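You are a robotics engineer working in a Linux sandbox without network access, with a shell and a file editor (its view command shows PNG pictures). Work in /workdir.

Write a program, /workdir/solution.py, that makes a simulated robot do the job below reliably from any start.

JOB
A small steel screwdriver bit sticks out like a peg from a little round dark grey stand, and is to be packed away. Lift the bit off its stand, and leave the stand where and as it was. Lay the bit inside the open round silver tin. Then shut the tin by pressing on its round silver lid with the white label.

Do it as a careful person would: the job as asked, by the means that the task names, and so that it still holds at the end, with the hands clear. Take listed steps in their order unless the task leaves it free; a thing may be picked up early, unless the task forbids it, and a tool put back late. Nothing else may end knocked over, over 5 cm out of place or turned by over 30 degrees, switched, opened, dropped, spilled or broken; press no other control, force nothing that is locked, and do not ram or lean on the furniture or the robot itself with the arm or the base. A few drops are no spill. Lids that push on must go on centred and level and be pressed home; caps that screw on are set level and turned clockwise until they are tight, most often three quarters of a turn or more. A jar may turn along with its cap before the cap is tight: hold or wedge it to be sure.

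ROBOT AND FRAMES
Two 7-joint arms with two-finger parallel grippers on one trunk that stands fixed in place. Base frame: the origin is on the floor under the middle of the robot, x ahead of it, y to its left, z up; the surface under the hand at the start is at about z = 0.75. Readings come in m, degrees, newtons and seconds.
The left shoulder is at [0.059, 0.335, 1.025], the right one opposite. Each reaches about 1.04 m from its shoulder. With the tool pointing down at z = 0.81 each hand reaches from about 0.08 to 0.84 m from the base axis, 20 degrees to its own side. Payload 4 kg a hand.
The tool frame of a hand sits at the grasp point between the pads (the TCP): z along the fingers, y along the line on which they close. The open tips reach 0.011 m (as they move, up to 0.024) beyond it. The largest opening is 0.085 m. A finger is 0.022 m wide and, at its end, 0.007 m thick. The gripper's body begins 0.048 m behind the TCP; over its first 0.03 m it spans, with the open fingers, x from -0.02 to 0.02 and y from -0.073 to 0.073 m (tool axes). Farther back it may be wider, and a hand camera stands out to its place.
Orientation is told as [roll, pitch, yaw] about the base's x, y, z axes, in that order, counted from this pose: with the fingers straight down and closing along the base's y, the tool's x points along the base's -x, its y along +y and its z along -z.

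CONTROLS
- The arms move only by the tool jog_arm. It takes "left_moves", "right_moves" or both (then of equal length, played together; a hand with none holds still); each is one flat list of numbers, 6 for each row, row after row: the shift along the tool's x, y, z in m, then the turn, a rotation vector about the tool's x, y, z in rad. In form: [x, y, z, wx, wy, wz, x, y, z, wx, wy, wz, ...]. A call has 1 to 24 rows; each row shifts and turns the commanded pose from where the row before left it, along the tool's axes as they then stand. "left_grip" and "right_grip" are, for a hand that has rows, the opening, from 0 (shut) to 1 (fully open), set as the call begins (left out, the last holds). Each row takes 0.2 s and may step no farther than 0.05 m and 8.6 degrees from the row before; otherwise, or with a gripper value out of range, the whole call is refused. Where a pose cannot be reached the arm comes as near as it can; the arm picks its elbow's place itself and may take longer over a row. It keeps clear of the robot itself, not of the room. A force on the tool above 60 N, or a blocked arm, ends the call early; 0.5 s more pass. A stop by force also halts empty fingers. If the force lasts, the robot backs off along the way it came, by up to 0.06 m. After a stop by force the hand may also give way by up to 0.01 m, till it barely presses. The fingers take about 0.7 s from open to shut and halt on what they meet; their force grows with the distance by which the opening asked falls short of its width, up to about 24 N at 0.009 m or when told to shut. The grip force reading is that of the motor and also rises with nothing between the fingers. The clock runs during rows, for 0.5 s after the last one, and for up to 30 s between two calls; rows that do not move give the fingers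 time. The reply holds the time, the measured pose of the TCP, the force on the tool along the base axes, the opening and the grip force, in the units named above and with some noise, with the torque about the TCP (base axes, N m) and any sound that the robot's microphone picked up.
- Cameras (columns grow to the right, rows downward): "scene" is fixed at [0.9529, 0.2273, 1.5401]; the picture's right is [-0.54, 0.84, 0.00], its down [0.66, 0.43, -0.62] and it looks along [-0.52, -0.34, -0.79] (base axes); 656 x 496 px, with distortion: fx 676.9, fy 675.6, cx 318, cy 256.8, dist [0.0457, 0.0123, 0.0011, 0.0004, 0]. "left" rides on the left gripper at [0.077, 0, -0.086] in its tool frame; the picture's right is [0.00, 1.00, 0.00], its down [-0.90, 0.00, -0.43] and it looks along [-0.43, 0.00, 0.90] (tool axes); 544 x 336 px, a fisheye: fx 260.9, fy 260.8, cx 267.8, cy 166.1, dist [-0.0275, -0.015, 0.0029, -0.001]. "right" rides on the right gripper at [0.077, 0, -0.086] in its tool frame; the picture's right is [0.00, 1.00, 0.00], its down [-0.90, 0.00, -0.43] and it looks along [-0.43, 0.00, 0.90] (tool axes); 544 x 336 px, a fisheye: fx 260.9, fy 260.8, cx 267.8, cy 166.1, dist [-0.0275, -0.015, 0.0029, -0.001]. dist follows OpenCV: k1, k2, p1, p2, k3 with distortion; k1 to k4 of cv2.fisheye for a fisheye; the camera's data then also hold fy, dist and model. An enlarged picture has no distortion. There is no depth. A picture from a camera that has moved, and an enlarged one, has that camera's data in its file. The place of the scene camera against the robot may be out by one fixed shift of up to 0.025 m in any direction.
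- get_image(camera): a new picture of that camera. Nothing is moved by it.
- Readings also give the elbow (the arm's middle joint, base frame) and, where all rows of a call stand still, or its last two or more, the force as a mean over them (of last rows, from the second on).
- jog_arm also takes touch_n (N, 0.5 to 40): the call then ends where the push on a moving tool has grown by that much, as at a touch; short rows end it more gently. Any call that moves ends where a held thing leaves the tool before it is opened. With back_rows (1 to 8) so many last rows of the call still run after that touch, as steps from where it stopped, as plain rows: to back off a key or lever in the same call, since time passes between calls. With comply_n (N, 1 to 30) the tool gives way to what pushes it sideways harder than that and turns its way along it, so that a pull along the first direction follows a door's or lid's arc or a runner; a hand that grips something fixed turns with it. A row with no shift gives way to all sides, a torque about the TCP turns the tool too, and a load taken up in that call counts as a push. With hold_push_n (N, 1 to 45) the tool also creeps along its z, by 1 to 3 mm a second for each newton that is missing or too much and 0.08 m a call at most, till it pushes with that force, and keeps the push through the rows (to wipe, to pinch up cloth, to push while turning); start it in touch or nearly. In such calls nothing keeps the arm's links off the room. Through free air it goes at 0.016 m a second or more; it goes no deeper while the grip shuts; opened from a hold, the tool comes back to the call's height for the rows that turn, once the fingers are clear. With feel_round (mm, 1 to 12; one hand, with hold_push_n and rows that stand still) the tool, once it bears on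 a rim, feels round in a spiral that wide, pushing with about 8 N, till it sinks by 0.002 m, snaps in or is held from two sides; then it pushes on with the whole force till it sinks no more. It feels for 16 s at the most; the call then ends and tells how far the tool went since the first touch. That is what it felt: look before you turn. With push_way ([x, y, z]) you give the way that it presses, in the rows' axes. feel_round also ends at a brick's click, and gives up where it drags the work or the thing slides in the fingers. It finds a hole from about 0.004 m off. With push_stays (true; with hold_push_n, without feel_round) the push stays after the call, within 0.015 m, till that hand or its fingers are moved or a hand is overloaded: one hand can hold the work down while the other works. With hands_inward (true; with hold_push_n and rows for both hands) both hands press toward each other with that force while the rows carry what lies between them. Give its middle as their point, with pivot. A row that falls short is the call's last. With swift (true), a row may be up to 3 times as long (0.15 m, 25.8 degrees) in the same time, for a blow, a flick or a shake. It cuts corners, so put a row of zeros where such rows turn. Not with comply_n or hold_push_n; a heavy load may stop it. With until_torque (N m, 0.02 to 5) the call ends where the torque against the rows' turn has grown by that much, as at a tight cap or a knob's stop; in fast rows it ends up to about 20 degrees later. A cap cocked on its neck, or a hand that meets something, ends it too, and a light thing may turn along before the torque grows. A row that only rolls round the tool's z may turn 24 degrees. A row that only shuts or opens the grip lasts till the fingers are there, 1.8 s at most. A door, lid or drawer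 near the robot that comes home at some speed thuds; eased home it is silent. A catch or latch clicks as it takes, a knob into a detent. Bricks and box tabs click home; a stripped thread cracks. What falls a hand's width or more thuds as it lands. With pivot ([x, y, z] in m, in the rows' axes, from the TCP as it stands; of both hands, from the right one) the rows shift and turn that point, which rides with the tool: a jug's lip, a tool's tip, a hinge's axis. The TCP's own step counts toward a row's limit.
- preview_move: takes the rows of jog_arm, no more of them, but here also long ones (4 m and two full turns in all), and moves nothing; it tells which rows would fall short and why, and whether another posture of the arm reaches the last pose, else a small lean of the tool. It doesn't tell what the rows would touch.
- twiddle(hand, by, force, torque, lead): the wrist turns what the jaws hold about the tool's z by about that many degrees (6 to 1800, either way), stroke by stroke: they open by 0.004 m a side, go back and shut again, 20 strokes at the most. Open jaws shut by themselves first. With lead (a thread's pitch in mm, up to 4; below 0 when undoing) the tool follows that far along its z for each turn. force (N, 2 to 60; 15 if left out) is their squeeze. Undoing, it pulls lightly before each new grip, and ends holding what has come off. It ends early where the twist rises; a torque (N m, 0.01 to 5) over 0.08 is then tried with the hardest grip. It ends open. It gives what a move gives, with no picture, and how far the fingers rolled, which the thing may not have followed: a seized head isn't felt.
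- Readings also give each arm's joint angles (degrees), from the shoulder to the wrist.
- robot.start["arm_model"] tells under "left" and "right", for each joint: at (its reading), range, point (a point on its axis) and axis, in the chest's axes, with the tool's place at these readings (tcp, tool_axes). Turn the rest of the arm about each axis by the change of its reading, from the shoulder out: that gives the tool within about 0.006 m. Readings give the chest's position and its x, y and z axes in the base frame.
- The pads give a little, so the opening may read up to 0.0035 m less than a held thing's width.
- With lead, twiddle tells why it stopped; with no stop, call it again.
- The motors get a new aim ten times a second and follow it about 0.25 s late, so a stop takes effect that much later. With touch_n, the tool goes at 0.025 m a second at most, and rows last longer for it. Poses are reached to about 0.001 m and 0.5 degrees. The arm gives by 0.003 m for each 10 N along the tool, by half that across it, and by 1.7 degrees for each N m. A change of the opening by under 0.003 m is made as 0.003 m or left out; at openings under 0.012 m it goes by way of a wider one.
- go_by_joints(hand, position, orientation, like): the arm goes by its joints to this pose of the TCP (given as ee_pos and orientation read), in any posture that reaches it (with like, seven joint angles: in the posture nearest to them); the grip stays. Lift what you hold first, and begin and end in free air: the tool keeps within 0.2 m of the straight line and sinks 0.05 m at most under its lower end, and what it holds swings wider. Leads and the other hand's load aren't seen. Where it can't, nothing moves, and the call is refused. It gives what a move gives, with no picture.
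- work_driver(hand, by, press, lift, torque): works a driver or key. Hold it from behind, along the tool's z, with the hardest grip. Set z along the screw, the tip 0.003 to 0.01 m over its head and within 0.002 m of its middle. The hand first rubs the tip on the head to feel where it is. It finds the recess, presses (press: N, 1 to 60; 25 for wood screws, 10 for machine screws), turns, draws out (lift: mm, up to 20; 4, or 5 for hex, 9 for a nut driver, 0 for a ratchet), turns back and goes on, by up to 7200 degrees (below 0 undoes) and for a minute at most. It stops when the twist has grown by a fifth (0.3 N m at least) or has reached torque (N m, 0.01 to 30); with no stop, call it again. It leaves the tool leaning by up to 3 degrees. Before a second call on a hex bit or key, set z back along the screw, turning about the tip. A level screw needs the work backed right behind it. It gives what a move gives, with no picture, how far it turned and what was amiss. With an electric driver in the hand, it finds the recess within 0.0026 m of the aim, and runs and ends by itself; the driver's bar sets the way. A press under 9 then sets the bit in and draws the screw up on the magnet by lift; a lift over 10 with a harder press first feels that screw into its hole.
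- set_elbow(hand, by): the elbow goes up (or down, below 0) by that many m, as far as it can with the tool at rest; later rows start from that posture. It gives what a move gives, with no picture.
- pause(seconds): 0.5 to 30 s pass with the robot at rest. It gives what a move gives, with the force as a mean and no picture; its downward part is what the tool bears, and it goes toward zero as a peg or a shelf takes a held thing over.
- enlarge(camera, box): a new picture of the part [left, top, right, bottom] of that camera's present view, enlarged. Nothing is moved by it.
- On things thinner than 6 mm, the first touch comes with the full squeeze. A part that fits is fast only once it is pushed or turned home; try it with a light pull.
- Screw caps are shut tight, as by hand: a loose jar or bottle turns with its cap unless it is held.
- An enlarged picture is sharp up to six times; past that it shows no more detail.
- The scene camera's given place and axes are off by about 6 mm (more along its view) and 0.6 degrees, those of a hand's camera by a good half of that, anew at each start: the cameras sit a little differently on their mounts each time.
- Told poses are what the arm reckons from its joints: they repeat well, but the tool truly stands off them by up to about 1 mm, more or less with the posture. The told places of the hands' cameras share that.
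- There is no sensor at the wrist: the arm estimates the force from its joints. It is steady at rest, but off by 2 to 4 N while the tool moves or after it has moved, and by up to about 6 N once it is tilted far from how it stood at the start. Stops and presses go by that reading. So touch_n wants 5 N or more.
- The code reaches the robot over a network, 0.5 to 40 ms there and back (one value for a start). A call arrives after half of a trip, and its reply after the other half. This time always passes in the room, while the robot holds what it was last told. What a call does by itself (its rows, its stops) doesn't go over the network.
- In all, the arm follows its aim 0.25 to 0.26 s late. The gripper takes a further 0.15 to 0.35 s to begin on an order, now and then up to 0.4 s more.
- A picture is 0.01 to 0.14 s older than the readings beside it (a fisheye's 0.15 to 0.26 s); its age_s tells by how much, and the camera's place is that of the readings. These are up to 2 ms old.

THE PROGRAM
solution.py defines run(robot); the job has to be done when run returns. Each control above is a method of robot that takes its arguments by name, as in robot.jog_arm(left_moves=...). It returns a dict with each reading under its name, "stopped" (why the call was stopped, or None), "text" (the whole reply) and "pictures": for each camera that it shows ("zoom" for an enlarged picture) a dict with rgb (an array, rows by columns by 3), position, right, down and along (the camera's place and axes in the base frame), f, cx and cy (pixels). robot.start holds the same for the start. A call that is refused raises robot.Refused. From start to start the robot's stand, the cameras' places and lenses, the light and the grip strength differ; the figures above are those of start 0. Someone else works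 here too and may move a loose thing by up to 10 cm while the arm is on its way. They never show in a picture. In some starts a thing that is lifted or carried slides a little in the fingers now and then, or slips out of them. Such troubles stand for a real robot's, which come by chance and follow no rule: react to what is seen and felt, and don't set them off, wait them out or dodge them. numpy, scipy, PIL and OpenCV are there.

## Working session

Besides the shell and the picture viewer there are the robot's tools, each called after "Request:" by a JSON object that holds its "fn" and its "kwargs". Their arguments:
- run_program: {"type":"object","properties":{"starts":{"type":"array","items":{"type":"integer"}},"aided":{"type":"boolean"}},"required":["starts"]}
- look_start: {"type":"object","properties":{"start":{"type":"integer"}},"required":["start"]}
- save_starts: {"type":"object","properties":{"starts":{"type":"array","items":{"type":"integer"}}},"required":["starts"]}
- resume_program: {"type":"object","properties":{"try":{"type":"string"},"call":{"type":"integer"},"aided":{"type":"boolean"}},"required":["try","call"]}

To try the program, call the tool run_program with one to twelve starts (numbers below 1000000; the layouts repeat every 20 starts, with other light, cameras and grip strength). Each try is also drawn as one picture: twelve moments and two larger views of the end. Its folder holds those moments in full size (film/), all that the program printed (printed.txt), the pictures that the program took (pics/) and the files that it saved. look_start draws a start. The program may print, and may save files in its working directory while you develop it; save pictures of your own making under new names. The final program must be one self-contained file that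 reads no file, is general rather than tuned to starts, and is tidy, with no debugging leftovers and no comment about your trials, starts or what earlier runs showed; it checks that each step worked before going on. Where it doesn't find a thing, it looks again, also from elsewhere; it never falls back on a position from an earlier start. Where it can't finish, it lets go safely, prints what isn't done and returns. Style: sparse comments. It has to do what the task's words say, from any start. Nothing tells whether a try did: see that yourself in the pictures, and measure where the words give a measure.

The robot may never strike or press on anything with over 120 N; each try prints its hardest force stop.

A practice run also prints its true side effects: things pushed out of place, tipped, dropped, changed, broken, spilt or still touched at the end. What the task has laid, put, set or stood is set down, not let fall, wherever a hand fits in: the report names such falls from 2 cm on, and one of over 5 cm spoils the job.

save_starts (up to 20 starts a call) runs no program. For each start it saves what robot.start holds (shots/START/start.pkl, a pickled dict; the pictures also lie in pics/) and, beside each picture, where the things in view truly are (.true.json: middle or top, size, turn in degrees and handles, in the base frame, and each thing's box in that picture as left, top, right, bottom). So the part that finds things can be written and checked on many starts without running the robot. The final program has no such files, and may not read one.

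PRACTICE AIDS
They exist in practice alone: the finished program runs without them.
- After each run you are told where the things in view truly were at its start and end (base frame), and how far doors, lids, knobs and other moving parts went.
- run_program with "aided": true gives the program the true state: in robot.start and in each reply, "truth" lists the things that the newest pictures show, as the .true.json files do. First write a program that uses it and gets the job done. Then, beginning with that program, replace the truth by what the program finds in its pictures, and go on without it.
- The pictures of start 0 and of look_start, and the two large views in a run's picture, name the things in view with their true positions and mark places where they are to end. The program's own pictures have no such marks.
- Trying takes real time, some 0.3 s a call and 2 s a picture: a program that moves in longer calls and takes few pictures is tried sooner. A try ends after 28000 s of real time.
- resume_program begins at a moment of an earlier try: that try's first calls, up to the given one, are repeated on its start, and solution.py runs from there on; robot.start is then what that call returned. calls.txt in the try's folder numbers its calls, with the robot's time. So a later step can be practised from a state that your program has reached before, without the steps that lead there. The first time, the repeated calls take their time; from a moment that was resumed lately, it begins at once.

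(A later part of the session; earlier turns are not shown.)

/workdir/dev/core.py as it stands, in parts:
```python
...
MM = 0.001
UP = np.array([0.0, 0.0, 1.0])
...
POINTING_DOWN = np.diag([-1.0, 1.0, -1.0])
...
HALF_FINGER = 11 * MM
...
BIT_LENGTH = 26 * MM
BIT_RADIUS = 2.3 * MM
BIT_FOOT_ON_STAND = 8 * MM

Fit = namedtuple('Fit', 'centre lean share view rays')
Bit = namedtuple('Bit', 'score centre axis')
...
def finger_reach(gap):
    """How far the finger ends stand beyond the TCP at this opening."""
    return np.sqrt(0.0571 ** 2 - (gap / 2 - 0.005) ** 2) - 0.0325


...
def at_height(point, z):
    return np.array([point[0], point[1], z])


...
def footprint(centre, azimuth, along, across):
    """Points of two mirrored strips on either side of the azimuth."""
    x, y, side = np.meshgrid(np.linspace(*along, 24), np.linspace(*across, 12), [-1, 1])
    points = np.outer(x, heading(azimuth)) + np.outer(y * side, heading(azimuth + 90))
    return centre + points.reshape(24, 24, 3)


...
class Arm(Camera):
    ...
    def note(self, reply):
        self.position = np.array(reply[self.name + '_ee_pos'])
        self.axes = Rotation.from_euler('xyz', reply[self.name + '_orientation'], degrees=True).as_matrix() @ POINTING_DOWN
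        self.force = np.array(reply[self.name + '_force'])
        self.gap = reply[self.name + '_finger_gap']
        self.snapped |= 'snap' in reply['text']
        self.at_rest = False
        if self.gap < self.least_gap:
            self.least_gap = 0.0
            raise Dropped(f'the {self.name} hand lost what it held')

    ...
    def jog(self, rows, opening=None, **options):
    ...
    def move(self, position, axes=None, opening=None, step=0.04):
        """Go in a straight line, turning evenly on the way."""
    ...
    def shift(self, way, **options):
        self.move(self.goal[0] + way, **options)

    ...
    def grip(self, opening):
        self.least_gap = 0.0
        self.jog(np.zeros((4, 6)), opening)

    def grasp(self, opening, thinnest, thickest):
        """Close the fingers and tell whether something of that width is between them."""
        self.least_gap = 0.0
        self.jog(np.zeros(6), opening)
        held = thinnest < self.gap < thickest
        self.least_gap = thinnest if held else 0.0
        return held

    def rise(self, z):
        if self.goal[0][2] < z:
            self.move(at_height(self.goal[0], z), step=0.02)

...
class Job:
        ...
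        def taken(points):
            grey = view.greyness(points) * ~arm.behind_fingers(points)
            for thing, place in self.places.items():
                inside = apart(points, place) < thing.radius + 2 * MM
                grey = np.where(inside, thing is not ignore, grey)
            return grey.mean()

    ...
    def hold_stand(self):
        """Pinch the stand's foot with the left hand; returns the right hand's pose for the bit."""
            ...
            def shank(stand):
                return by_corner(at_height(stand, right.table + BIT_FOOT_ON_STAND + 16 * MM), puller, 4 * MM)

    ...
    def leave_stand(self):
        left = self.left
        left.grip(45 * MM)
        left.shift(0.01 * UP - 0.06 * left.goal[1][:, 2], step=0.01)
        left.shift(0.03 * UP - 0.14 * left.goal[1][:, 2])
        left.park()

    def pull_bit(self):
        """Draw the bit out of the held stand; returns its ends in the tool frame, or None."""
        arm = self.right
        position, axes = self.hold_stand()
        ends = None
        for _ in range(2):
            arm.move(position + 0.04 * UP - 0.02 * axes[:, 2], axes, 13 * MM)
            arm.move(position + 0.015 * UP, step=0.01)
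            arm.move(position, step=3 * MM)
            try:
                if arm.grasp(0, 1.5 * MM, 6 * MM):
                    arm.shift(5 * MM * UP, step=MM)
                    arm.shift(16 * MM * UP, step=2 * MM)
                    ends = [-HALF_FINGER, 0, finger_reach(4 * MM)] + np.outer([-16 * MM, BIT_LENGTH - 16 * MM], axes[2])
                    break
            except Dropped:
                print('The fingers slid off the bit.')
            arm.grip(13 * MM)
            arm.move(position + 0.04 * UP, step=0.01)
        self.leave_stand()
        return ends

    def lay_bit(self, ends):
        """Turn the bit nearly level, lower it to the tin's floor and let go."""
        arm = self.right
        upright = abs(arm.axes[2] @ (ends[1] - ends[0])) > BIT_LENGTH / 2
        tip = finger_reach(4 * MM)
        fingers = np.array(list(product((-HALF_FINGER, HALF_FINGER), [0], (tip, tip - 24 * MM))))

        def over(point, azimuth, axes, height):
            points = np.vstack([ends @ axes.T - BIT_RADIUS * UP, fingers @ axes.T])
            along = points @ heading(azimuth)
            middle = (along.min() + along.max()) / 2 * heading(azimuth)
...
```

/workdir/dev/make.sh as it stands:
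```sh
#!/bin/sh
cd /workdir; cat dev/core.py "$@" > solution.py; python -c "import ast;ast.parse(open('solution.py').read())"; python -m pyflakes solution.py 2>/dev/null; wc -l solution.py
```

```bash
cd /workdir && ls runs | tail -8; ls runs/032_start1; cat runs/032_start1/printed.txt; cat dev/t_bit.py; grep -n -E "stopped|force|^> |^< (find|pick|nudge|come|pull|lay)" runs/032_start1/say.txt | cut -c1-260 | head -100
```

```text
031_start0
031_start1
031_start39
031_start41
032_start0
032_start1
032_start39
032_start53
calls.txt
film
film.png
log.pkl
pics
printed.txt
say.txt
solution.py
--- drop 1 tin -68
  seen 0.67 err 0.5 z 0.763 tilt 0 axis 0 stand 212 tin 6 -> ['TIN'] - [ 0.875 -0.15 ] -90.0 [0.68 0.02]
  seen 0.77 err 0.9 z 0.763 tilt 0 axis 0 stand 212 tin 30 -> ['True -5.6'] held [ 0.875 -0.15 ] -90.0 [0.669 0.041]
--- drop 2 stand 20
  seen 0.74 err 1.1 z 0.763 tilt 0 axis 0 stand 6 tin 259 -> ['nudge', 'True -0.4'] - [ 0.875 -0.15 ] -90.0 [0.669 0.041]
  seen 0.87 err 1.6 z 0.752 tilt 90 axis 55 stand 34 tin 249 -> ['True -0.3'] held [ 0.874 -0.15 ] -90.0 [0.669 0.041]
--- drop 3 tin -15
  seen 0.57 err 2.1 z 0.752 tilt 90 axis 80 stand 232 tin 9 -> ['TIN'] - [ 0.874 -0.15 ] -90.0 [0.669 0.041]
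The bit slipped out of the fingers; looking for it.
  seen 0.86 err 2.0 z 0.752 tilt 90 axis 75 stand 232 tin 32 -> ['True -0.3'] held [ 0.874 -0.15 ] -90.0 [0.647 0.048]
The bit slipped out of the fingers; looking for it.
in tin (array([0.644, 0.051, 0.754]), 135.0, 90)
The bit lies in the tin and the lid is pressed home.

# ---- drop the bit at awkward places (aided, for the log only)
def tb():
    b=TRUTH['cross bit'];return np.array(b['centre']),b['yaw'],b['tilt']
def job_run(self):
    for arm in (self.left,self.right): arm.grip(WIDEST); arm.park()
    self.search(self.right,STAND);self.right.park()
    self.search(self.left,LID);self.search(self.left,TIN);self.calibrate(self.left);self.left.park();self.calibrate(self.right)
    rng=np.random.default_rng(int(abs(self.left.home[0][0])*1e4)+SEED)
    arm=self.right;count=[0];lay=self.lay_bit
    def drop(ends):
        count[0]+=1
        if count[0]>DROPS: return lay(ends)
        thing=[STAND,TIN,STAND,TIN][(count[0]+SEED)%4]
        a=rng.uniform(0,360) if thing is STAND else rng.uniform(-170,10)
        place=self.places[thing]+(thing.radius+rng.uniform(3,9)*MM)*heading(a)
        axes=arm.goal[1]
        if thing is TIN and abs(arm.axes[2]@(ends[1]-ends[0]))<0.01: axes=pose(arm.radial(place)+np.clip((a-arm.radial(place))%180-90,-60,60),25)
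        mid=axes@ends.mean(0);low=(ends@axes.T)[:,2].min()
        p=at_height(place-mid,arm.table+(26 if thing is TIN else 20)*MM-low)
        arm.travel(p+0.01*UP,axes);arm.move(p);arm.grip(13*MM);arm.shift(0.03*UP)
        print('--- drop',count[0],thing.name,'%d'%a,flush=True)
    self.lay_bit=drop
    pick=self.pick_bit;did=[];nb=self.nudge_bit;cd=self.come_down
    self.nudge_bit=lambda *a:(did.append('nudge'),nb(*a))[1]
    nt=self.nudge_tin;self.nudge_tin=lambda *a:(did.append('TIN'),nt(*a))[1]
    def cdown(p):
        r=cd(p);did.append('%s %.1f'%(r,(arm.position[2]-p[2])*1e3));return r
    self.come_down=cdown
    def picked(bit):
        c,yaw,tilt=tb();s=np.array(TRUTH['bit stand']['centre']);t=np.array(TRUTH['spares tin']['centre'])
        did.clear();r=pick(bit)
        print('  seen %.2f err %.1f z %.3f tilt %d axis %d'%(bit.score,apart(c,bit.centre)*1e3,c[2],tilt,(bearing(bit.axis)%180)),'stand %.0f tin %.0f'%(apart(c,s)*1e3-14,apart(c,t)*1e3-32),'->',did,'held' if r is not None else '-',s[:2],TRUTH['bit stand']['yaw'],t[:2])
        return r
    self.pick_bit=picked
    find=self.find_bit
    def found(o,p):
        r=find(o,p)
        if r is None: print('  NOT FOUND',tb())
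        return r
    self.find_bit=found
    ov=self.survey();self.survey=lambda:ov
    for _ in range(1):
        try: self.pack_bit();print('in tin',tb());break
        except Unfinished as e:
            print(e)
            if count[0]<2: break
    arm.park()
Job.run=job_run
DROPS=3;SEED=0
5:> search . right stand
14:> search . left lid
29:> search . left tin
36:> calibrate . left
53:> calibrate . right
71:> pull_bit .
72:> hold_stand .
73:> stand_grips .
98:< pull_bit . = [[-0.0213  0.      0.0368] [-0.0046 -0.      0.0169]] 0.3s pic 56
110:> find_bit . [[[0.6793 0.0195 0.75  ], .], [[ 0.7775 -0.0679  0.75  ], .], [[ 0.8756 -0.1552  0.75  ], .]] [ 0.6879 -0.0219  0.75  ]
123:< find_bit . [[[0.6793 0.0195 0.75  ], .], [[ 0.7775 -0.0679  0.75  ], .], [[ 0.8756 -0.1552  0.75  ], .]] [ 0.6879 -0.0219  0.75  ] = Bit(0.67 [ 0.6925 -0.0161  0.75  ] [0. 0. 1.]) 0.5s pic 63
124:> pick_bit . Bit(0.67 [ 0.6925 -0.0161  0.75  ] [0. 0. 1.])
129:> nudge_tin . Bit(0.67 [ 0.6925 -0.0161  0.75  ] [0. 0. 1.]) .
134:< nudge_tin . Bit(0.67 [ 0.6925 -0.0161  0.75  ] [0. 0. 1.]) . = None 0.0s pic 64
135:< pick_bit . Bit(0.67 [ 0.6925 -0.0161  0.75  ] [0. 0. 1.]) = None 0.1s pic 64
144:> find_bit . [[[0.6793 0.0195 0.75  ], .], [[ 0.7775 -0.0679  0.75  ], .], [[ 0.8756 -0.1552  0.75  ], .]] [0.6624 0.0474 0.75  ]
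162:< find_bit . [[[0.6793 0.0195 0.75  ], .], [[ 0.7775 -0.0679  0.75  ], .], [[ 0.8756 -0.1552  0.75  ], .]] [0.6624 0.0474 0.75  ] = Bit(0.77 [ 0.6921 -0.0164  0.75  ] [0. 0. 1.]) 0.9s pic 74
163:> pick_bit . Bit(0.77 [ 0.6921 -0.0164  0.75  ] [0. 0. 1.])
169:> come_down . [ 0.685  -0.0147  0.7889]
172:< come_down . [ 0.685  -0.0147  0.7889] = True 0.0s pic 75
175:< pick_bit . Bit(0.77 [ 0.6921 -0.0164  0.75  ] [0. 0. 1.]) = [[-0.0168  0.0003  0.029 ] [-0.0001  0.0003  0.0091]] 0.1s pic 75
187:> find_bit . [[[0.6793 0.0195 0.75  ], .], [[ 0.7775 -0.0679  0.75  ], .], [[ 0.8756 -0.1552  0.75  ], .]] [ 0.8863 -0.1429  0.75  ]
200:< find_bit . [[[0.6793 0.0195 0.75  ], .], [[ 0.7775 -0.0679  0.75  ], .], [[ 0.8756 -0.1552  0.75  ], .]] [ 0.8863 -0.1429  0.75  ] = Bit(0.74 [ 0.8929 -0.1439  0.75  ] [0. 0. 1.]) 0.5s pic 82
201:> pick_bit . Bit(0.74 [ 0.8929 -0.1439  0.75  ] [0. 0. 1.])
206:> nudge_bit . Bit(0.74 [ 0.8929 -0.1439  0.75  ] [0. 0. 1.]) .
208:> come_down . [ 0.8931 -0.1629  0.7763]
211:< come_down . [ 0.8931 -0.1629  0.7763] = True 0.0s pic 83
214:< nudge_bit . Bit(0.74 [ 0.8929 -0.1439  0.75  ] [0. 0. 1.]) . = None 1.0s pic 83
215:< pick_bit . Bit(0.74 [ 0.8929 -0.1439  0.75  ] [0. 0. 1.]) = None 1.0s pic 83
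224:> find_bit . [[[0.6793 0.0195 0.75  ], .], [[ 0.7775 -0.0679  0.75  ], .], [[ 0.8756 -0.1552  0.75  ], .]] [ 0.8834 -0.1149  0.75  ]
237:< find_bit . [[[0.6793 0.0195 0.75  ], .], [[ 0.7775 -0.0679  0.75  ], .], [[ 0.8756 -0.1552  0.75  ], .]] [ 0.8834 -0.1149  0.75  ] = Bit(0.87 [ 0.9027 -0.1138  0.75  ] [0.57 0.82 0.  ]) 0.5s pic 90
238:> pick_bit . Bit(0.87 [ 0.9027 -0.1138  0.75  ] [0.57 0.82 0.  ])
244:> come_down . [ 0.8959 -0.1212  0.7764]
245:  #392 jog r 370.2 [0.8967, -0.1212, 0.776] [0.0, 34.9, -140.2] F [-0.9, 0.0, 0.3] gap 0.0167 q [1, 79, -32, 31, 14, 43, 33] stopped in row 23 (right hand): the force on the tool changed by as much as was asked; the commanded pose now lies on the row's lin
247:< come_down . [ 0.8959 -0.1212  0.7764] = True 0.0s pic 91
250:< pick_bit . Bit(0.87 [ 0.9027 -0.1138  0.75  ] [0.57 0.82 0.  ]) = [[-0.0163 -0.0004  0.0176] [ 0.005  -0.0004  0.0326]] 0.1s pic 91
262:> find_bit . [[[0.6793 0.0195 0.75  ], .], [[ 0.7775 -0.0679  0.75  ], .], [[ 0.8756 -0.1552  0.75  ], .]] [0.7032 0.0253 0.75  ]
280:< find_bit . [[[0.6793 0.0195 0.75  ], .], [[ 0.7775 -0.0679  0.75  ], .], [[ 0.8756 -0.1552  0.75  ], .]] [0.7032 0.0253 0.75  ] = Bit(0.57 [0.7085 0.03   0.75  ] [0.17 0.98 0.  ]) 0.9s pic 101
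281:> pick_bit . Bit(0.57 [0.7085 0.03   0.75  ] [0.17 0.98 0.  ])
286:> nudge_tin . Bit(0.57 [0.7085 0.03   0.75  ] [0.17 0.98 0.  ]) .
291:< nudge_tin . Bit(0.57 [0.7085 0.03   0.75  ] [0.17 0.98 0.  ]) . = None 0.0s pic 102
292:< pick_bit . Bit(0.57 [0.7085 0.03   0.75  ] [0.17 0.98 0.  ]) = None 0.1s pic 102
303:> find_bit . [[[0.6793 0.0195 0.75  ], .], [[ 0.7775 -0.0679  0.75  ], .], [[ 0.8756 -0.1552  0.75  ], .]] [0.6345 0.0449 0.75  ]
326:< find_bit . [[[0.6793 0.0195 0.75  ], .], [[ 0.7775 -0.0679  0.75  ], .], [[ 0.8756 -0.1552  0.75  ], .]] [0.6345 0.0449 0.75  ] = Bit(0.85 [0.7069 0.0296 0.75  ] [0.17 0.98 0.  ]) 1.1s pic 116
327:> pick_bit . Bit(0.85 [0.7069 0.0296 0.75  ] [0.17 0.98 0.  ])
333:> come_down . [0.7068 0.0292 0.7769]
336:< come_down . [0.7068 0.0292 0.7769] = True 0.0s pic 117
338:  #545 jog r 516.2 [0.7057, 0.0303, 0.78] [0.2, 25.1, -100.7] F [-0.2, 1.5, 0.2] gap 0.0 q [6, 72, -43, 51, 24, 52, 48] stopped in row 3 (right hand): the force on the tool passed its limit at 60 N (the readings are from after the stop); the commanded pose
347:> find_bit . [[[0.6793 0.0195 0.75  ], .], [[ 0.7775 -0.0679  0.75  ], .], [[ 0.8756 -0.1552  0.75  ], .]] [0.7057 0.0303 0.75  ]
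365:< find_bit . [[[0.6793 0.0195 0.75  ], .], [[ 0.7775 -0.0679  0.75  ], .], [[ 0.8756 -0.1552  0.75  ], .]] [0.7057 0.0303 0.75  ] = Bit(0.86 [0.7079 0.0304 0.75  ] [0.26 0.97 0.  ]) 0.8s pic 127
366:> pick_bit . Bit(0.86 [0.7079 0.0304 0.75  ] [0.26 0.97 0.  ])
372:> come_down . [0.7078 0.03   0.7769]
375:< come_down . [0.7078 0.03   0.7769] = True 0.0s pic 128
378:< pick_bit . Bit(0.86 [0.7079 0.0304 0.75  ] [0.26 0.97 0.  ]) = [[-0.0218 -0.0001  0.0165] [ 0.0018 -0.0001  0.0275]] 0.1s pic 128
379:> lay_bit . [[-0.0218 -0.0001  0.0165] [ 0.0018 -0.0001  0.0275]]
382:  #615 jog r 581.8 [0.6436, 0.0446, 0.8059] [-0.1, 24.8, -146.9] F [-0.8, 1.2, -0.6] gap 0.0 q [26, 52, -12, 80, 20, 26, -15] stopped in row 2 (right hand): the held thing left the tool; the commanded pose is now the measured one
```

```bash
cd /workdir && sed -n 333,341p runs/032_start1/say.txt | cut -c1-420; sed -n 366,384p runs/032_start1/say.txt | cut -c1-320; echo; cat runs/032_start39/printed.txt;  grep -n -E "60 N|left the tool" runs/032_start*/say.txt | cut -c1-300; cat runs/032_start0/printed.txt runs/032_start53/printed.txt
```

```text
> come_down . [0.7068 0.0292 0.7769]
  #540 jog r 512.6 [0.7076, 0.0284, 0.7765] [0.1, 25.1, -100.7] F [-2.0, 0.2, 2.6] gap 0.0167 q [6, 72, -44, 50, 24, 52, 49] 
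  #542 jog r 514.1 [0.7074, 0.0285, 0.7765] [0.2, 25.1, -100.8] F [-0.4, 0.0, 1.6] gap 0.0167 q [6, 72, -43, 50, 24, 52, 49] 
< come_down . [0.7068 0.0292 0.7769] = True 0.0s pic 117
  #543 jog r 515.2 [0.7055, 0.03, 0.7766] [0.1, 25.1, -100.7] F [-1.9, 0.8, 2.2] gap 0.0044 q [6, 72, -43, 51, 24, 52, 49] 
  #545 jog r 516.2 [0.7057, 0.0303, 0.78] [0.2, 25.1, -100.7] F [-0.2, 1.5, 0.2] gap 0.0 q [6, 72, -43, 51, 24, 52, 48] stopped in row 3 (right hand): the force on the tool passed its limit at 60 N (the readings are from after the stop); the commanded pose is now the measured one
  #547 jog r 517.3 [0.7062, 0.0296, 0.8294] [0.2, 25.1, -100.8] F [0.0, -0.2, -1.6] gap 0.0 q [6, 68, -44, 49, 23, 57, 48] 
  #549 jog r 519.2 [0.6196, 0.0288, 0.8217] [0.0, 25.2, -147.1] F [-0.2, 0.3, -1.0] gap 0.0853 q [26, 47, -11, 87, 20, 23, -16] 
< measure . right tin [0.6462 0.047  0.772 ] = Fit([0.6466 0.0469 0.772 ] lean [0. 0.] share 0.97) 0.1s pic 118
> pick_bit . Bit(0.86 [0.7079 0.0304 0.75  ] [0.26 0.97 0.  ])
  #594 jog r 552.8 [0.6425, -0.0306, 0.83] [-0.2, 44.7, -115.0] F [-0.1, 0.1, -1.7] gap 0.0853 q [47, 67, 66, 96, 69, -82, -63] 
  #596 jog r 554.1 [0.5719, -0.0672, 0.9503] [-0.1, 44.9, -115.0] F [-1.3, 1.3, -1.1] gap 0.0853 q [54, 52, 78, 108, 83, -88, -63] 
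  #597 go_ r 562.9 [0.45, -0.3299, 0.9998] [0.0, 10.2, -179.8] F [0.5, -0.2, -0.4] gap 0.0853 q [-14, 8, -16, 108, 3, 54, -2] 
  #599 jog r 565.8 [0.6557, 0.0017, 0.8909] [-0.1, 9.9, -150.9] F [-0.5, 0.5, -1.2] gap 0.0853 q [20, 53, -22, 55, 20, 65, -10] 
  #603 jog r 568.7 [0.7082, 0.0295, 0.8169] [0.1, 25.1, -105.6] F [-0.3, 0.9, -0.5] gap 0.0173 q [6, 68, -42, 52, 24, 52, 42] 
> come_down . [0.7078 0.03   0.7769]
  #604 jog r 573.8 [0.7084, 0.0299, 0.7766] [0.1, 25.1, -105.7] F [-1.3, -1.0, 4.4] gap 0.0173 q [6, 71, -42, 53, 24, 48, 43] 
  #606 jog r 574.5 [0.7084, 0.0299, 0.7766] [0.1, 25.1, -105.7] F [-0.5, -0.1, 2.8] gap 0.0173 q [6, 71, -42, 53, 24, 48, 43] 
< come_down . [0.7078 0.03   0.7769] = True 0.0s pic 128
  #607 jog r 575.9 [0.708, 0.0301, 0.7765] [0.0, 25.1, -105.7] F [-0.9, 0.4, 3.3] gap 0.0044 q [6, 71, -42, 53, 24, 49, 43] 
  #609 jog r 577.8 [0.7078, 0.0301, 0.8123] [0.1, 25.1, -105.7] F [-1.3, 1.2, -1.1] gap 0.0044 q [6, 68, -42, 52, 23, 52, 42] 
< pick_bit . Bit(0.86 [0.7079 0.0304 0.75  ] [0.26 0.97 0.  ]) = [[-0.0218 -0.0001  0.0165] [ 0.0018 -0.0001  0.0275]] 0.1s pic 128
> lay_bit . [[-0.0218 -0.0001  0.0165] [ 0.0018 -0.0001  0.0275]]
  #611 jog r 579.5 [0.6437, 0.0442, 0.8134] [-0.1, 24.9, -147.0] F [-0.5, 0.2, -1.2] gap 0.0044 q [26, 51, -12, 80, 20, 26, -15] 
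< measure . right tin [0.6466 0.0471 0.772 ] = Fit([0.6466 0.047  0.772 ] lean [0. 0.] share 0.75) 0.0s pic 129
  #615 jog r 581.8 [0.6436, 0.0446, 0.8059] [-0.1, 24.8, -146.9] F [-0.8, 1.2, -0.6] gap 0.0 q [26, 52, -12, 80, 20, 26, -15] stopped in row 2 (right hand): the held thing left the tool; the commanded pose is now the measured one
  #617 jog r 582.7 [0.6435, 0.0449, 0.8299] [-0.1, 24.8, -146.9] F [0.0, 0.6, -0.8] gap 0.0 q [25, 50, -13, 79, 20, 29, -14] 
  #619 jog r 584.0 [0.6196, 0.0296, 0.8213] [-0.2, 25.1, -147.0] F [-0.6, 0.7, -1.0] gap 0.0847 q [26, 47, -12, 86, 20, 23, -16] 

--- drop 1 tin -71
  seen 0.72 err 0.3 z 0.763 tilt 0 axis 0 stand 212 tin 7 -> ['TIN'] - [ 0.826 -0.1  ] -90.0 [0.63 0.07]
The bit slipped out of the fingers; looking for it.
  seen 0.80 err 0.2 z 0.763 tilt 0 axis 0 stand 213 tin 29 -> ['nudge', 'True 0.2'] - [ 0.826 -0.1  ] -90.0 [0.634 0.094]
  seen 0.97 err 2.1 z 0.752 tilt 90 axis 14 stand 238 tin 58 -> ['True 0.4'] held [ 0.826 -0.1  ] -90.0 [0.634 0.094]
--- drop 2 stand 50
  seen 0.88 err 1.9 z 0.752 tilt 90 axis 35 stand 8 tin 230 -> ['nudge', 'True 0.5'] - [ 0.826 -0.1  ] -90.0 [0.634 0.094]
  seen 0.94 err 1.4 z 0.752 tilt 90 axis 45 stand 36 tin 195 -> ['True 0.4'] held [ 0.826 -0.1  ] -90.0 [0.634 0.094]
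The bit slipped out of the fingers; looking for it.
  seen 0.93 err 1.4 z 0.752 tilt 90 axis 55 stand 72 tin 158 -> ['True 0.5'] held [ 0.826 -0.1  ] -90.0 [0.634 0.094]
in tin (array([0.629, 0.092, 0.754]), -143.0, 90)
The bit lies in the tin and the lid is pressed home.
runs/032_start0/say.txt:327:  #523 jog r 509.4 [0.636, -0.0455, 0.7795] [0.0, 24.8, -73.1] F [0.5, 1.7, 0.3] gap 0.0 q [-5, 72, -52, 60, 28, 62, 76] stopped in row 1 (right hand): the held thing left the tool; the commanded pose is now the measured one
runs/032_start1/say.txt:338:  #545 jog r 516.2 [0.7057, 0.0303, 0.78] [0.2, 25.1, -100.7] F [-0.2, 1.5, 0.2] gap 0.0 q [6, 72, -43, 51, 24, 52, 48] stopped in row 3 (right hand): the force on the tool passed its limit at 60 N (the readings are from after the stop); the commanded pose is now the meas
runs/032_start1/say.txt:382:  #615 jog r 581.8 [0.6436, 0.0446, 0.8059] [-0.1, 24.8, -146.9] F [-0.8, 1.2, -0.6] gap 0.0 q [26, 52, -12, 80, 20, 26, -15] stopped in row 2 (right hand): the held thing left the tool; the commanded pose is now the measured one
runs/032_start39/say.txt:179:  #299 jog r 268.5 [0.6382, 0.0365, 0.8174] [0.1, 39.8, 147.4] F [0.8, -1.9, 0.5] gap 0.0 q [57, 61, 19, 64, 29, 54, -99] stopped in row 7 (right hand): the held thing left the tool; the commanded pose is now the measured one
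runs/032_start39/say.txt:343:  #554 jog r 523.6 [0.7475, 0.0043, 0.812] [0.4, 25.2, -124.5] F [-0.7, -2.3, 0.3] gap 0.0 q [9, 65, -30, 54, 18, 45, 27] stopped in row 5 (right hand): the held thing left the tool; the commanded pose is now the measured one
runs/032_start53/say.txt:89:  #154 jog r 122.8 [0.8171, -0.1031, 0.8201] [0.3, 40.1, -156.4] F [-1.1, 0.9, -1.9] gap 0.0 q [4, 59, -21, 73, 42, 14, -23] stopped in row 9 (right hand): the held thing left the tool; the commanded pose is now the measured one heard: pop
--- drop 1 tin -30
  seen 0.59 err 1.7 z 0.763 tilt 0 axis 0 stand 208 tin 6 -> ['TIN'] - [ 0.775 -0.15 ] -90.0 [0.58 0.02]
  seen 0.72 err 1.9 z 0.763 tilt 0 axis 0 stand 208 tin 30 -> ['True -6.7'] held [ 0.775 -0.15 ] -90.0 [0.559 0.032]
--- drop 2 stand 116
  seen 0.69 err 1.5 z 0.763 tilt 0 axis 0 stand 9 tin 230 -> ['nudge', 'True -2.7'] - [ 0.775 -0.15 ] -90.0 [0.559 0.032]
  seen 0.76 err 1.9 z 0.752 tilt 90 axis 40 stand 40 tin 209 -> ['True -2.1'] held [ 0.775 -0.15 ] -90.0 [0.559 0.032]
--- drop 3 tin 9
  seen 0.86 err 2.4 z 0.752 tilt 90 axis 110 stand 240 tin 15 -> ['TIN'] - [ 0.775 -0.15 ] -90.0 [0.559 0.032]
  seen 0.88 err 2.5 z 0.752 tilt 90 axis 110 stand 161 tin 88 -> ['True -1.9'] - [ 0.775 -0.15 ] -90.0 [0.543 0.031]
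  seen 0.83 err 2.4 z 0.752 tilt 90 axis 105 stand 161 tin 87 -> ['True -2.1'] held [ 0.775 -0.15 ] -90.0 [0.543 0.031]
in tin (array([0.541, 0.027, 0.754]), -53.0, 90)
The bit lies in the tin and the lid is pressed home.
The fingers slid off the bit.
  seen 0.96 err 0.3 z 0.752 tilt 90 axis 35 stand 22 tin 259 -> ['True 1.0'] held [ 0.824 -0.101] -90.0 [0.63 0.07]
--- drop 1 tin -119
  seen 0.82 err 1.9 z 0.752 tilt 90 axis 145 stand 241 tin 2 -> ['TIN'] - [ 0.824 -0.101] -90.0 [0.63 0.07]
  seen 0.96 err 1.5 z 0.752 tilt 90 axis 145 stand 241 tin 28 -> ['True 0.6'] held [ 0.824 -0.101] -90.0 [0.644 0.092]
--- drop 2 stand 35
  seen 0.81 err 1.5 z 0.752 tilt 90 axis 145 stand 3 tin 233 -> ['nudge', 'True 0.2'] - [ 0.824 -0.101] -88.0 [0.644 0.092]
  seen 0.92 err 1.8 z 0.752 tilt 90 axis 130 stand 21 tin 226 -> ['True 0.3'] held [ 0.816 -0.098] -88.0 [0.644 0.092]
--- drop 3 tin -65
  seen 0.75 err 0.1 z 0.752 tilt 90 axis 14 stand 208 tin 4 -> ['TIN'] - [ 0.816 -0.098] -88.0 [0.644 0.092]
  seen 0.93 err 1.6 z 0.752 tilt 90 axis 20 stand 208 tin 32 -> ['True 0.7'] held [ 0.816 -0.098] -88.0 [0.627 0.114]
in tin (array([0.623, 0.11 , 0.754]), 128.0, 90)
The bit lies in the tin and the lid is pressed home.
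```

```bash
cd /workdir && cp dev/core.py dev/core_v5.py && awk 'length>120{print FILENAME": "FNR": "length": "$0}' dev/core.py; python - <<'E'
import ast,re,collections
src=open('/workdir/dev/core.py').read()
t=ast.parse(src)
names=set()
for n in ast.walk(t):
    if isinstance(n,(ast.FunctionDef,ast.ClassDef)): names.add(n.name)
    if isinstance(n,ast.Assign):
        for x in n.targets:
            for y in ast.walk(x):
                if isinstance(y,ast.Name): names.add(y.id)
                if isinstance(y,ast.Attribute): names.add(y.attr)
    if isinstance(n,ast.arg): names.add(n.arg)
for n in sorted(names):
    c=len(re.findall(r'\b%s\b'%n,src))
    if c<2: print('once',n)
E
python -m pyflakes dev/core.py; grep -n "#" dev/core.py
```

```text
dev/core.py: 383: 121:         half = np.clip(self.first.picture['f'] * radius / norm(point - self.first.origin), size[0] / 12, size[1] / 2 - 2)
dev/core.py: 416: 123:         self.axes = Rotation.from_euler('xyz', reply[self.name + '_orientation'], degrees=True).as_matrix() @ POINTING_DOWN
dev/core.py: 893: 122:             return taken(footprint(at_height(tin, arm.table), angle, (0.035, 0.055), (0, 0.03))) + abs(angle - away) / 200
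28:# heights: where the top edge may be over the table; wall: how much of the side shows as outline.
55:# Geometry
108:# Pictures
398:# Arms
553:# The job
587:    # Finding things
679:    # The bit
931:    # The lid
1024:        # Fingers that ride up the lid's side as they close have only a weak hold.
python3.13: No module named pyflakes
```

```bash
cd /workdir && python - <<'E'
p='dev/core.py'; s=open(p).read()
def rep(a,b):
    global s
    assert s.count(a)==1,(s.count(a),a)
    s=s.replace(a,b)
rep("""        half = np.clip(self.first.picture['f'] * radius / norm(point - self.first.origin), size[0] / 12, size[1] / 2 - 2)
""","""        half = self.first.picture['f'] * radius / norm(point - self.first.origin)
        half = np.clip(half, size[0] / 12, size[1] / 2 - 2)
""")
rep("""        self.position = np.array(reply[self.name + '_ee_pos'])
        self.axes = Rotation.from_euler('xyz', reply[self.name + '_orientation'], degrees=True).as_matrix() @ POINTING_DOWN
""","""        turned = Rotation.from_euler('xyz', reply[self.name + '_orientation'], degrees=True)
        self.position = np.array(reply[self.name + '_ee_pos'])
        self.axes = turned.as_matrix() @ POINTING_DOWN
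""")
rep("""            return taken(footprint(at_height(tin, arm.table), angle, (0.035, 0.055), (0, 0.03))) + abs(angle - away) / 200
""","""            in_the_way = taken(footprint(at_height(tin, arm.table), angle, (0.035, 0.055), (0, 0.03)))
            return in_the_way + abs(angle - away) / 200
""")
rep("""    def rise(self, z):
""","""    def still_holds(self):
        with suppress(Dropped):
            self.note(self.robot.pause(seconds=0.5))
        return self.least_gap > 0

    def rise(self, z):
""")
rep("""        position, axes = self.hold_stand()
        ends = None
        for _ in range(2):
            arm.move(position + 0.04 * UP - 0.02 * axes[:, 2], axes, 13 * MM)
            arm.move(position + 0.015 * UP, step=0.01)
            arm.move(position, step=3 * MM)
            try:
                if arm.grasp(0, 1.5 * MM, 6 * MM):
                    arm.shift(5 * MM * UP, step=MM)
                    arm.shift(16 * MM * UP, step=2 * MM)
                    ends = [-HALF_FINGER, 0, finger_reach(4 * MM)] + np.outer([-16 * MM, BIT_LENGTH - 16 * MM], axes[2])
                    break
            except Dropped:
                print('The fingers slid off the bit.')
            arm.grip(13 * MM)
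            arm.move(position + 0.04 * UP, step=0.01)
        self.leave_stand()
        return ends
""","""        position, axes = self.hold_stand()
        arm.move(position + 0.04 * UP - 0.02 * axes[:, 2], axes, 13 * MM)
        pulled = any(self.left.least_gap and self.pull(position) for _ in range(2))
        self.leave_stand()
        if not pulled:
            return None
        corner = [-HALF_FINGER, 0, finger_reach(4 * MM)]
        return corner + np.outer([-BIT_GRASP_HEIGHT, BIT_LENGTH - BIT_GRASP_HEIGHT], axes[2])

    def pull(self, position):
        \"\"\"Pinch the bit and lift it; True if it came up and the stand stayed down.\"\"\"
        arm = self.right
        arm.move(position + 0.015 * UP, step=0.01)
        arm.move(position, step=3 * MM)
        try:
            if arm.grasp(0, 1.5 * MM, 6 * MM):
                arm.shift(5 * MM * UP, step=MM)
                arm.shift(16 * MM * UP, step=2 * MM)
                if self.left.still_holds():
                    return True
                print('The stand came up with the bit; setting it back.')
                self.left.grip(45 * MM)
                arm.move(position, step=2 * MM)
        except Dropped:
            print('The fingers slid off the bit.')
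        arm.grip(13 * MM)
        arm.move(position + 0.04 * UP, step=0.01)
        return False
""")
rep("BIT_FOOT_ON_STAND = 8 * MM\n","BIT_FOOT_ON_STAND = 8 * MM\nBIT_GRASP_HEIGHT = 16 * MM\n")
rep("right.table + BIT_FOOT_ON_STAND + 16 * MM), puller, 4 * MM)","right.table + BIT_FOOT_ON_STAND + BIT_GRASP_HEIGHT), puller, 4 * MM)")
open(p,'w').write(s)
E
awk 'length>120{print FILENAME": "FNR": "length": "$0}' dev/core.py
cat > dev/t_stand.py <<'E'

# ---- the left hand lets the stand go before the first pull
_hold=Job.hold_stand;_n=[0]
def hold(self):
    r=_hold(self);_n[0]+=1
    if _n[0]==1:
        self.left.jog(np.zeros((4,6)),36*MM)
        sh=self.left.still_holds
        def once():
            self.left.still_holds=sh;self.left.least_gap=0.0;return False
        self.left.still_holds=once
    return r
Job.hold_stand=hold
E
dev/make.sh dev/hooks.py dev/t_stand.py
```

```text
1165 solution.py
```

Request:
{"fn": "run_program", "kwargs": {"starts": [2], "aided": true}}

```text
start 2: the program ran to its end; ended at 318 s after 358 calls; force stops 0; side effects: none; picture: runs/033_start2/film.png
truly, at the start (base frame, m): bit stand middle [0.825, -0.1, 0.758], turned -90.0 degrees; spares tin middle [0.63, 0.07, 0.761], turned -90.0 degrees; tin lid middle [0.59, 0.18, 0.754], turned -90.0 degrees; precision screwdriver middle [0.64, 0.134, 0.757], turned 83.0 degrees; cross-head screwdriver middle [0.454, -0.45, 0.761], turned -90.0 degrees; lens cap middle [0.783, 0.317, 0.822], turned -78.0 degrees; video lead plug middle [0.77, -0.271, 0.755], turned 0.0 degrees; focus ring middle [0.792, 0.319, 0.822], turned to 20.0 degrees (shut 0.0, open 120.0); tilt foot middle [0.826, 0.394, 0.857], turned -78.0 degrees; rubber foot middle [0.88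, 0.305, 0.868], turned -78.0 degrees
truly, at the end (base frame, m): bit stand middle [0.824, -0.1, 0.758], turned -90.0 degrees; cross bit middle [0.635, 0.073, 0.754], turned 106.0 degrees; spares tin middle [0.63, 0.07, 0.761], turned -90.0 degrees; cross-head screwdriver middle [0.454, -0.45, 0.761], turned -90.0 degrees; flat bit middle [0.575, 0.134, 0.755], turned 83.0 degrees; precision screwdriver middle [0.64, 0.134, 0.757], turned 83.0 degrees; lens cap middle [0.783, 0.317, 0.822], turned -78.0 degrees; focus ring middle [0.792, 0.319, 0.822], turned to 20.0 degrees (shut 0.0, open 120.0); tin lid middle [0.63, 0.07, 0.77], turned -83.0 degrees; tilt foot middle [0.826, 0.394, 0.857], turned -78.0 degrees; video lead plug middle [0.77, -0.271, 0.755], turned 0.0 degrees
truly, parts that move: focus ring turns from 0 (shut) to 120 (open) degrees: 20 at the start, 20 to 20 on the way, 20 at the end; outer pliers handle turns from 0 (shut) to 172 (open) degrees: -0 at the start, -0 to -0 on the way, -0 at the end; inner pliers handle turns from 0 (shut) to 172 (open) degrees: -0 at the start, -0 to -0 on the way, -0 at the end; pliers jaw turns from 0 (shut) to 25 (open) degrees: 0 at the start, 0 to 0 on the way, 0 at the end
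The stand came up with the bit; setting it back.
The bit lies in the tin and the lid is pressed home.
```

```bash
cd /workdir && dev/make.sh && cp dev/core.py dev/core_v6.py && cmp solution.py dev/core.py && grep -n -E "truth|open\(|pickle|say\(" solution.py; md5sum solution.py
```

```text
1102 solution.py
c91a5c226c4658ab2091d1562e532d7e  solution.py
```

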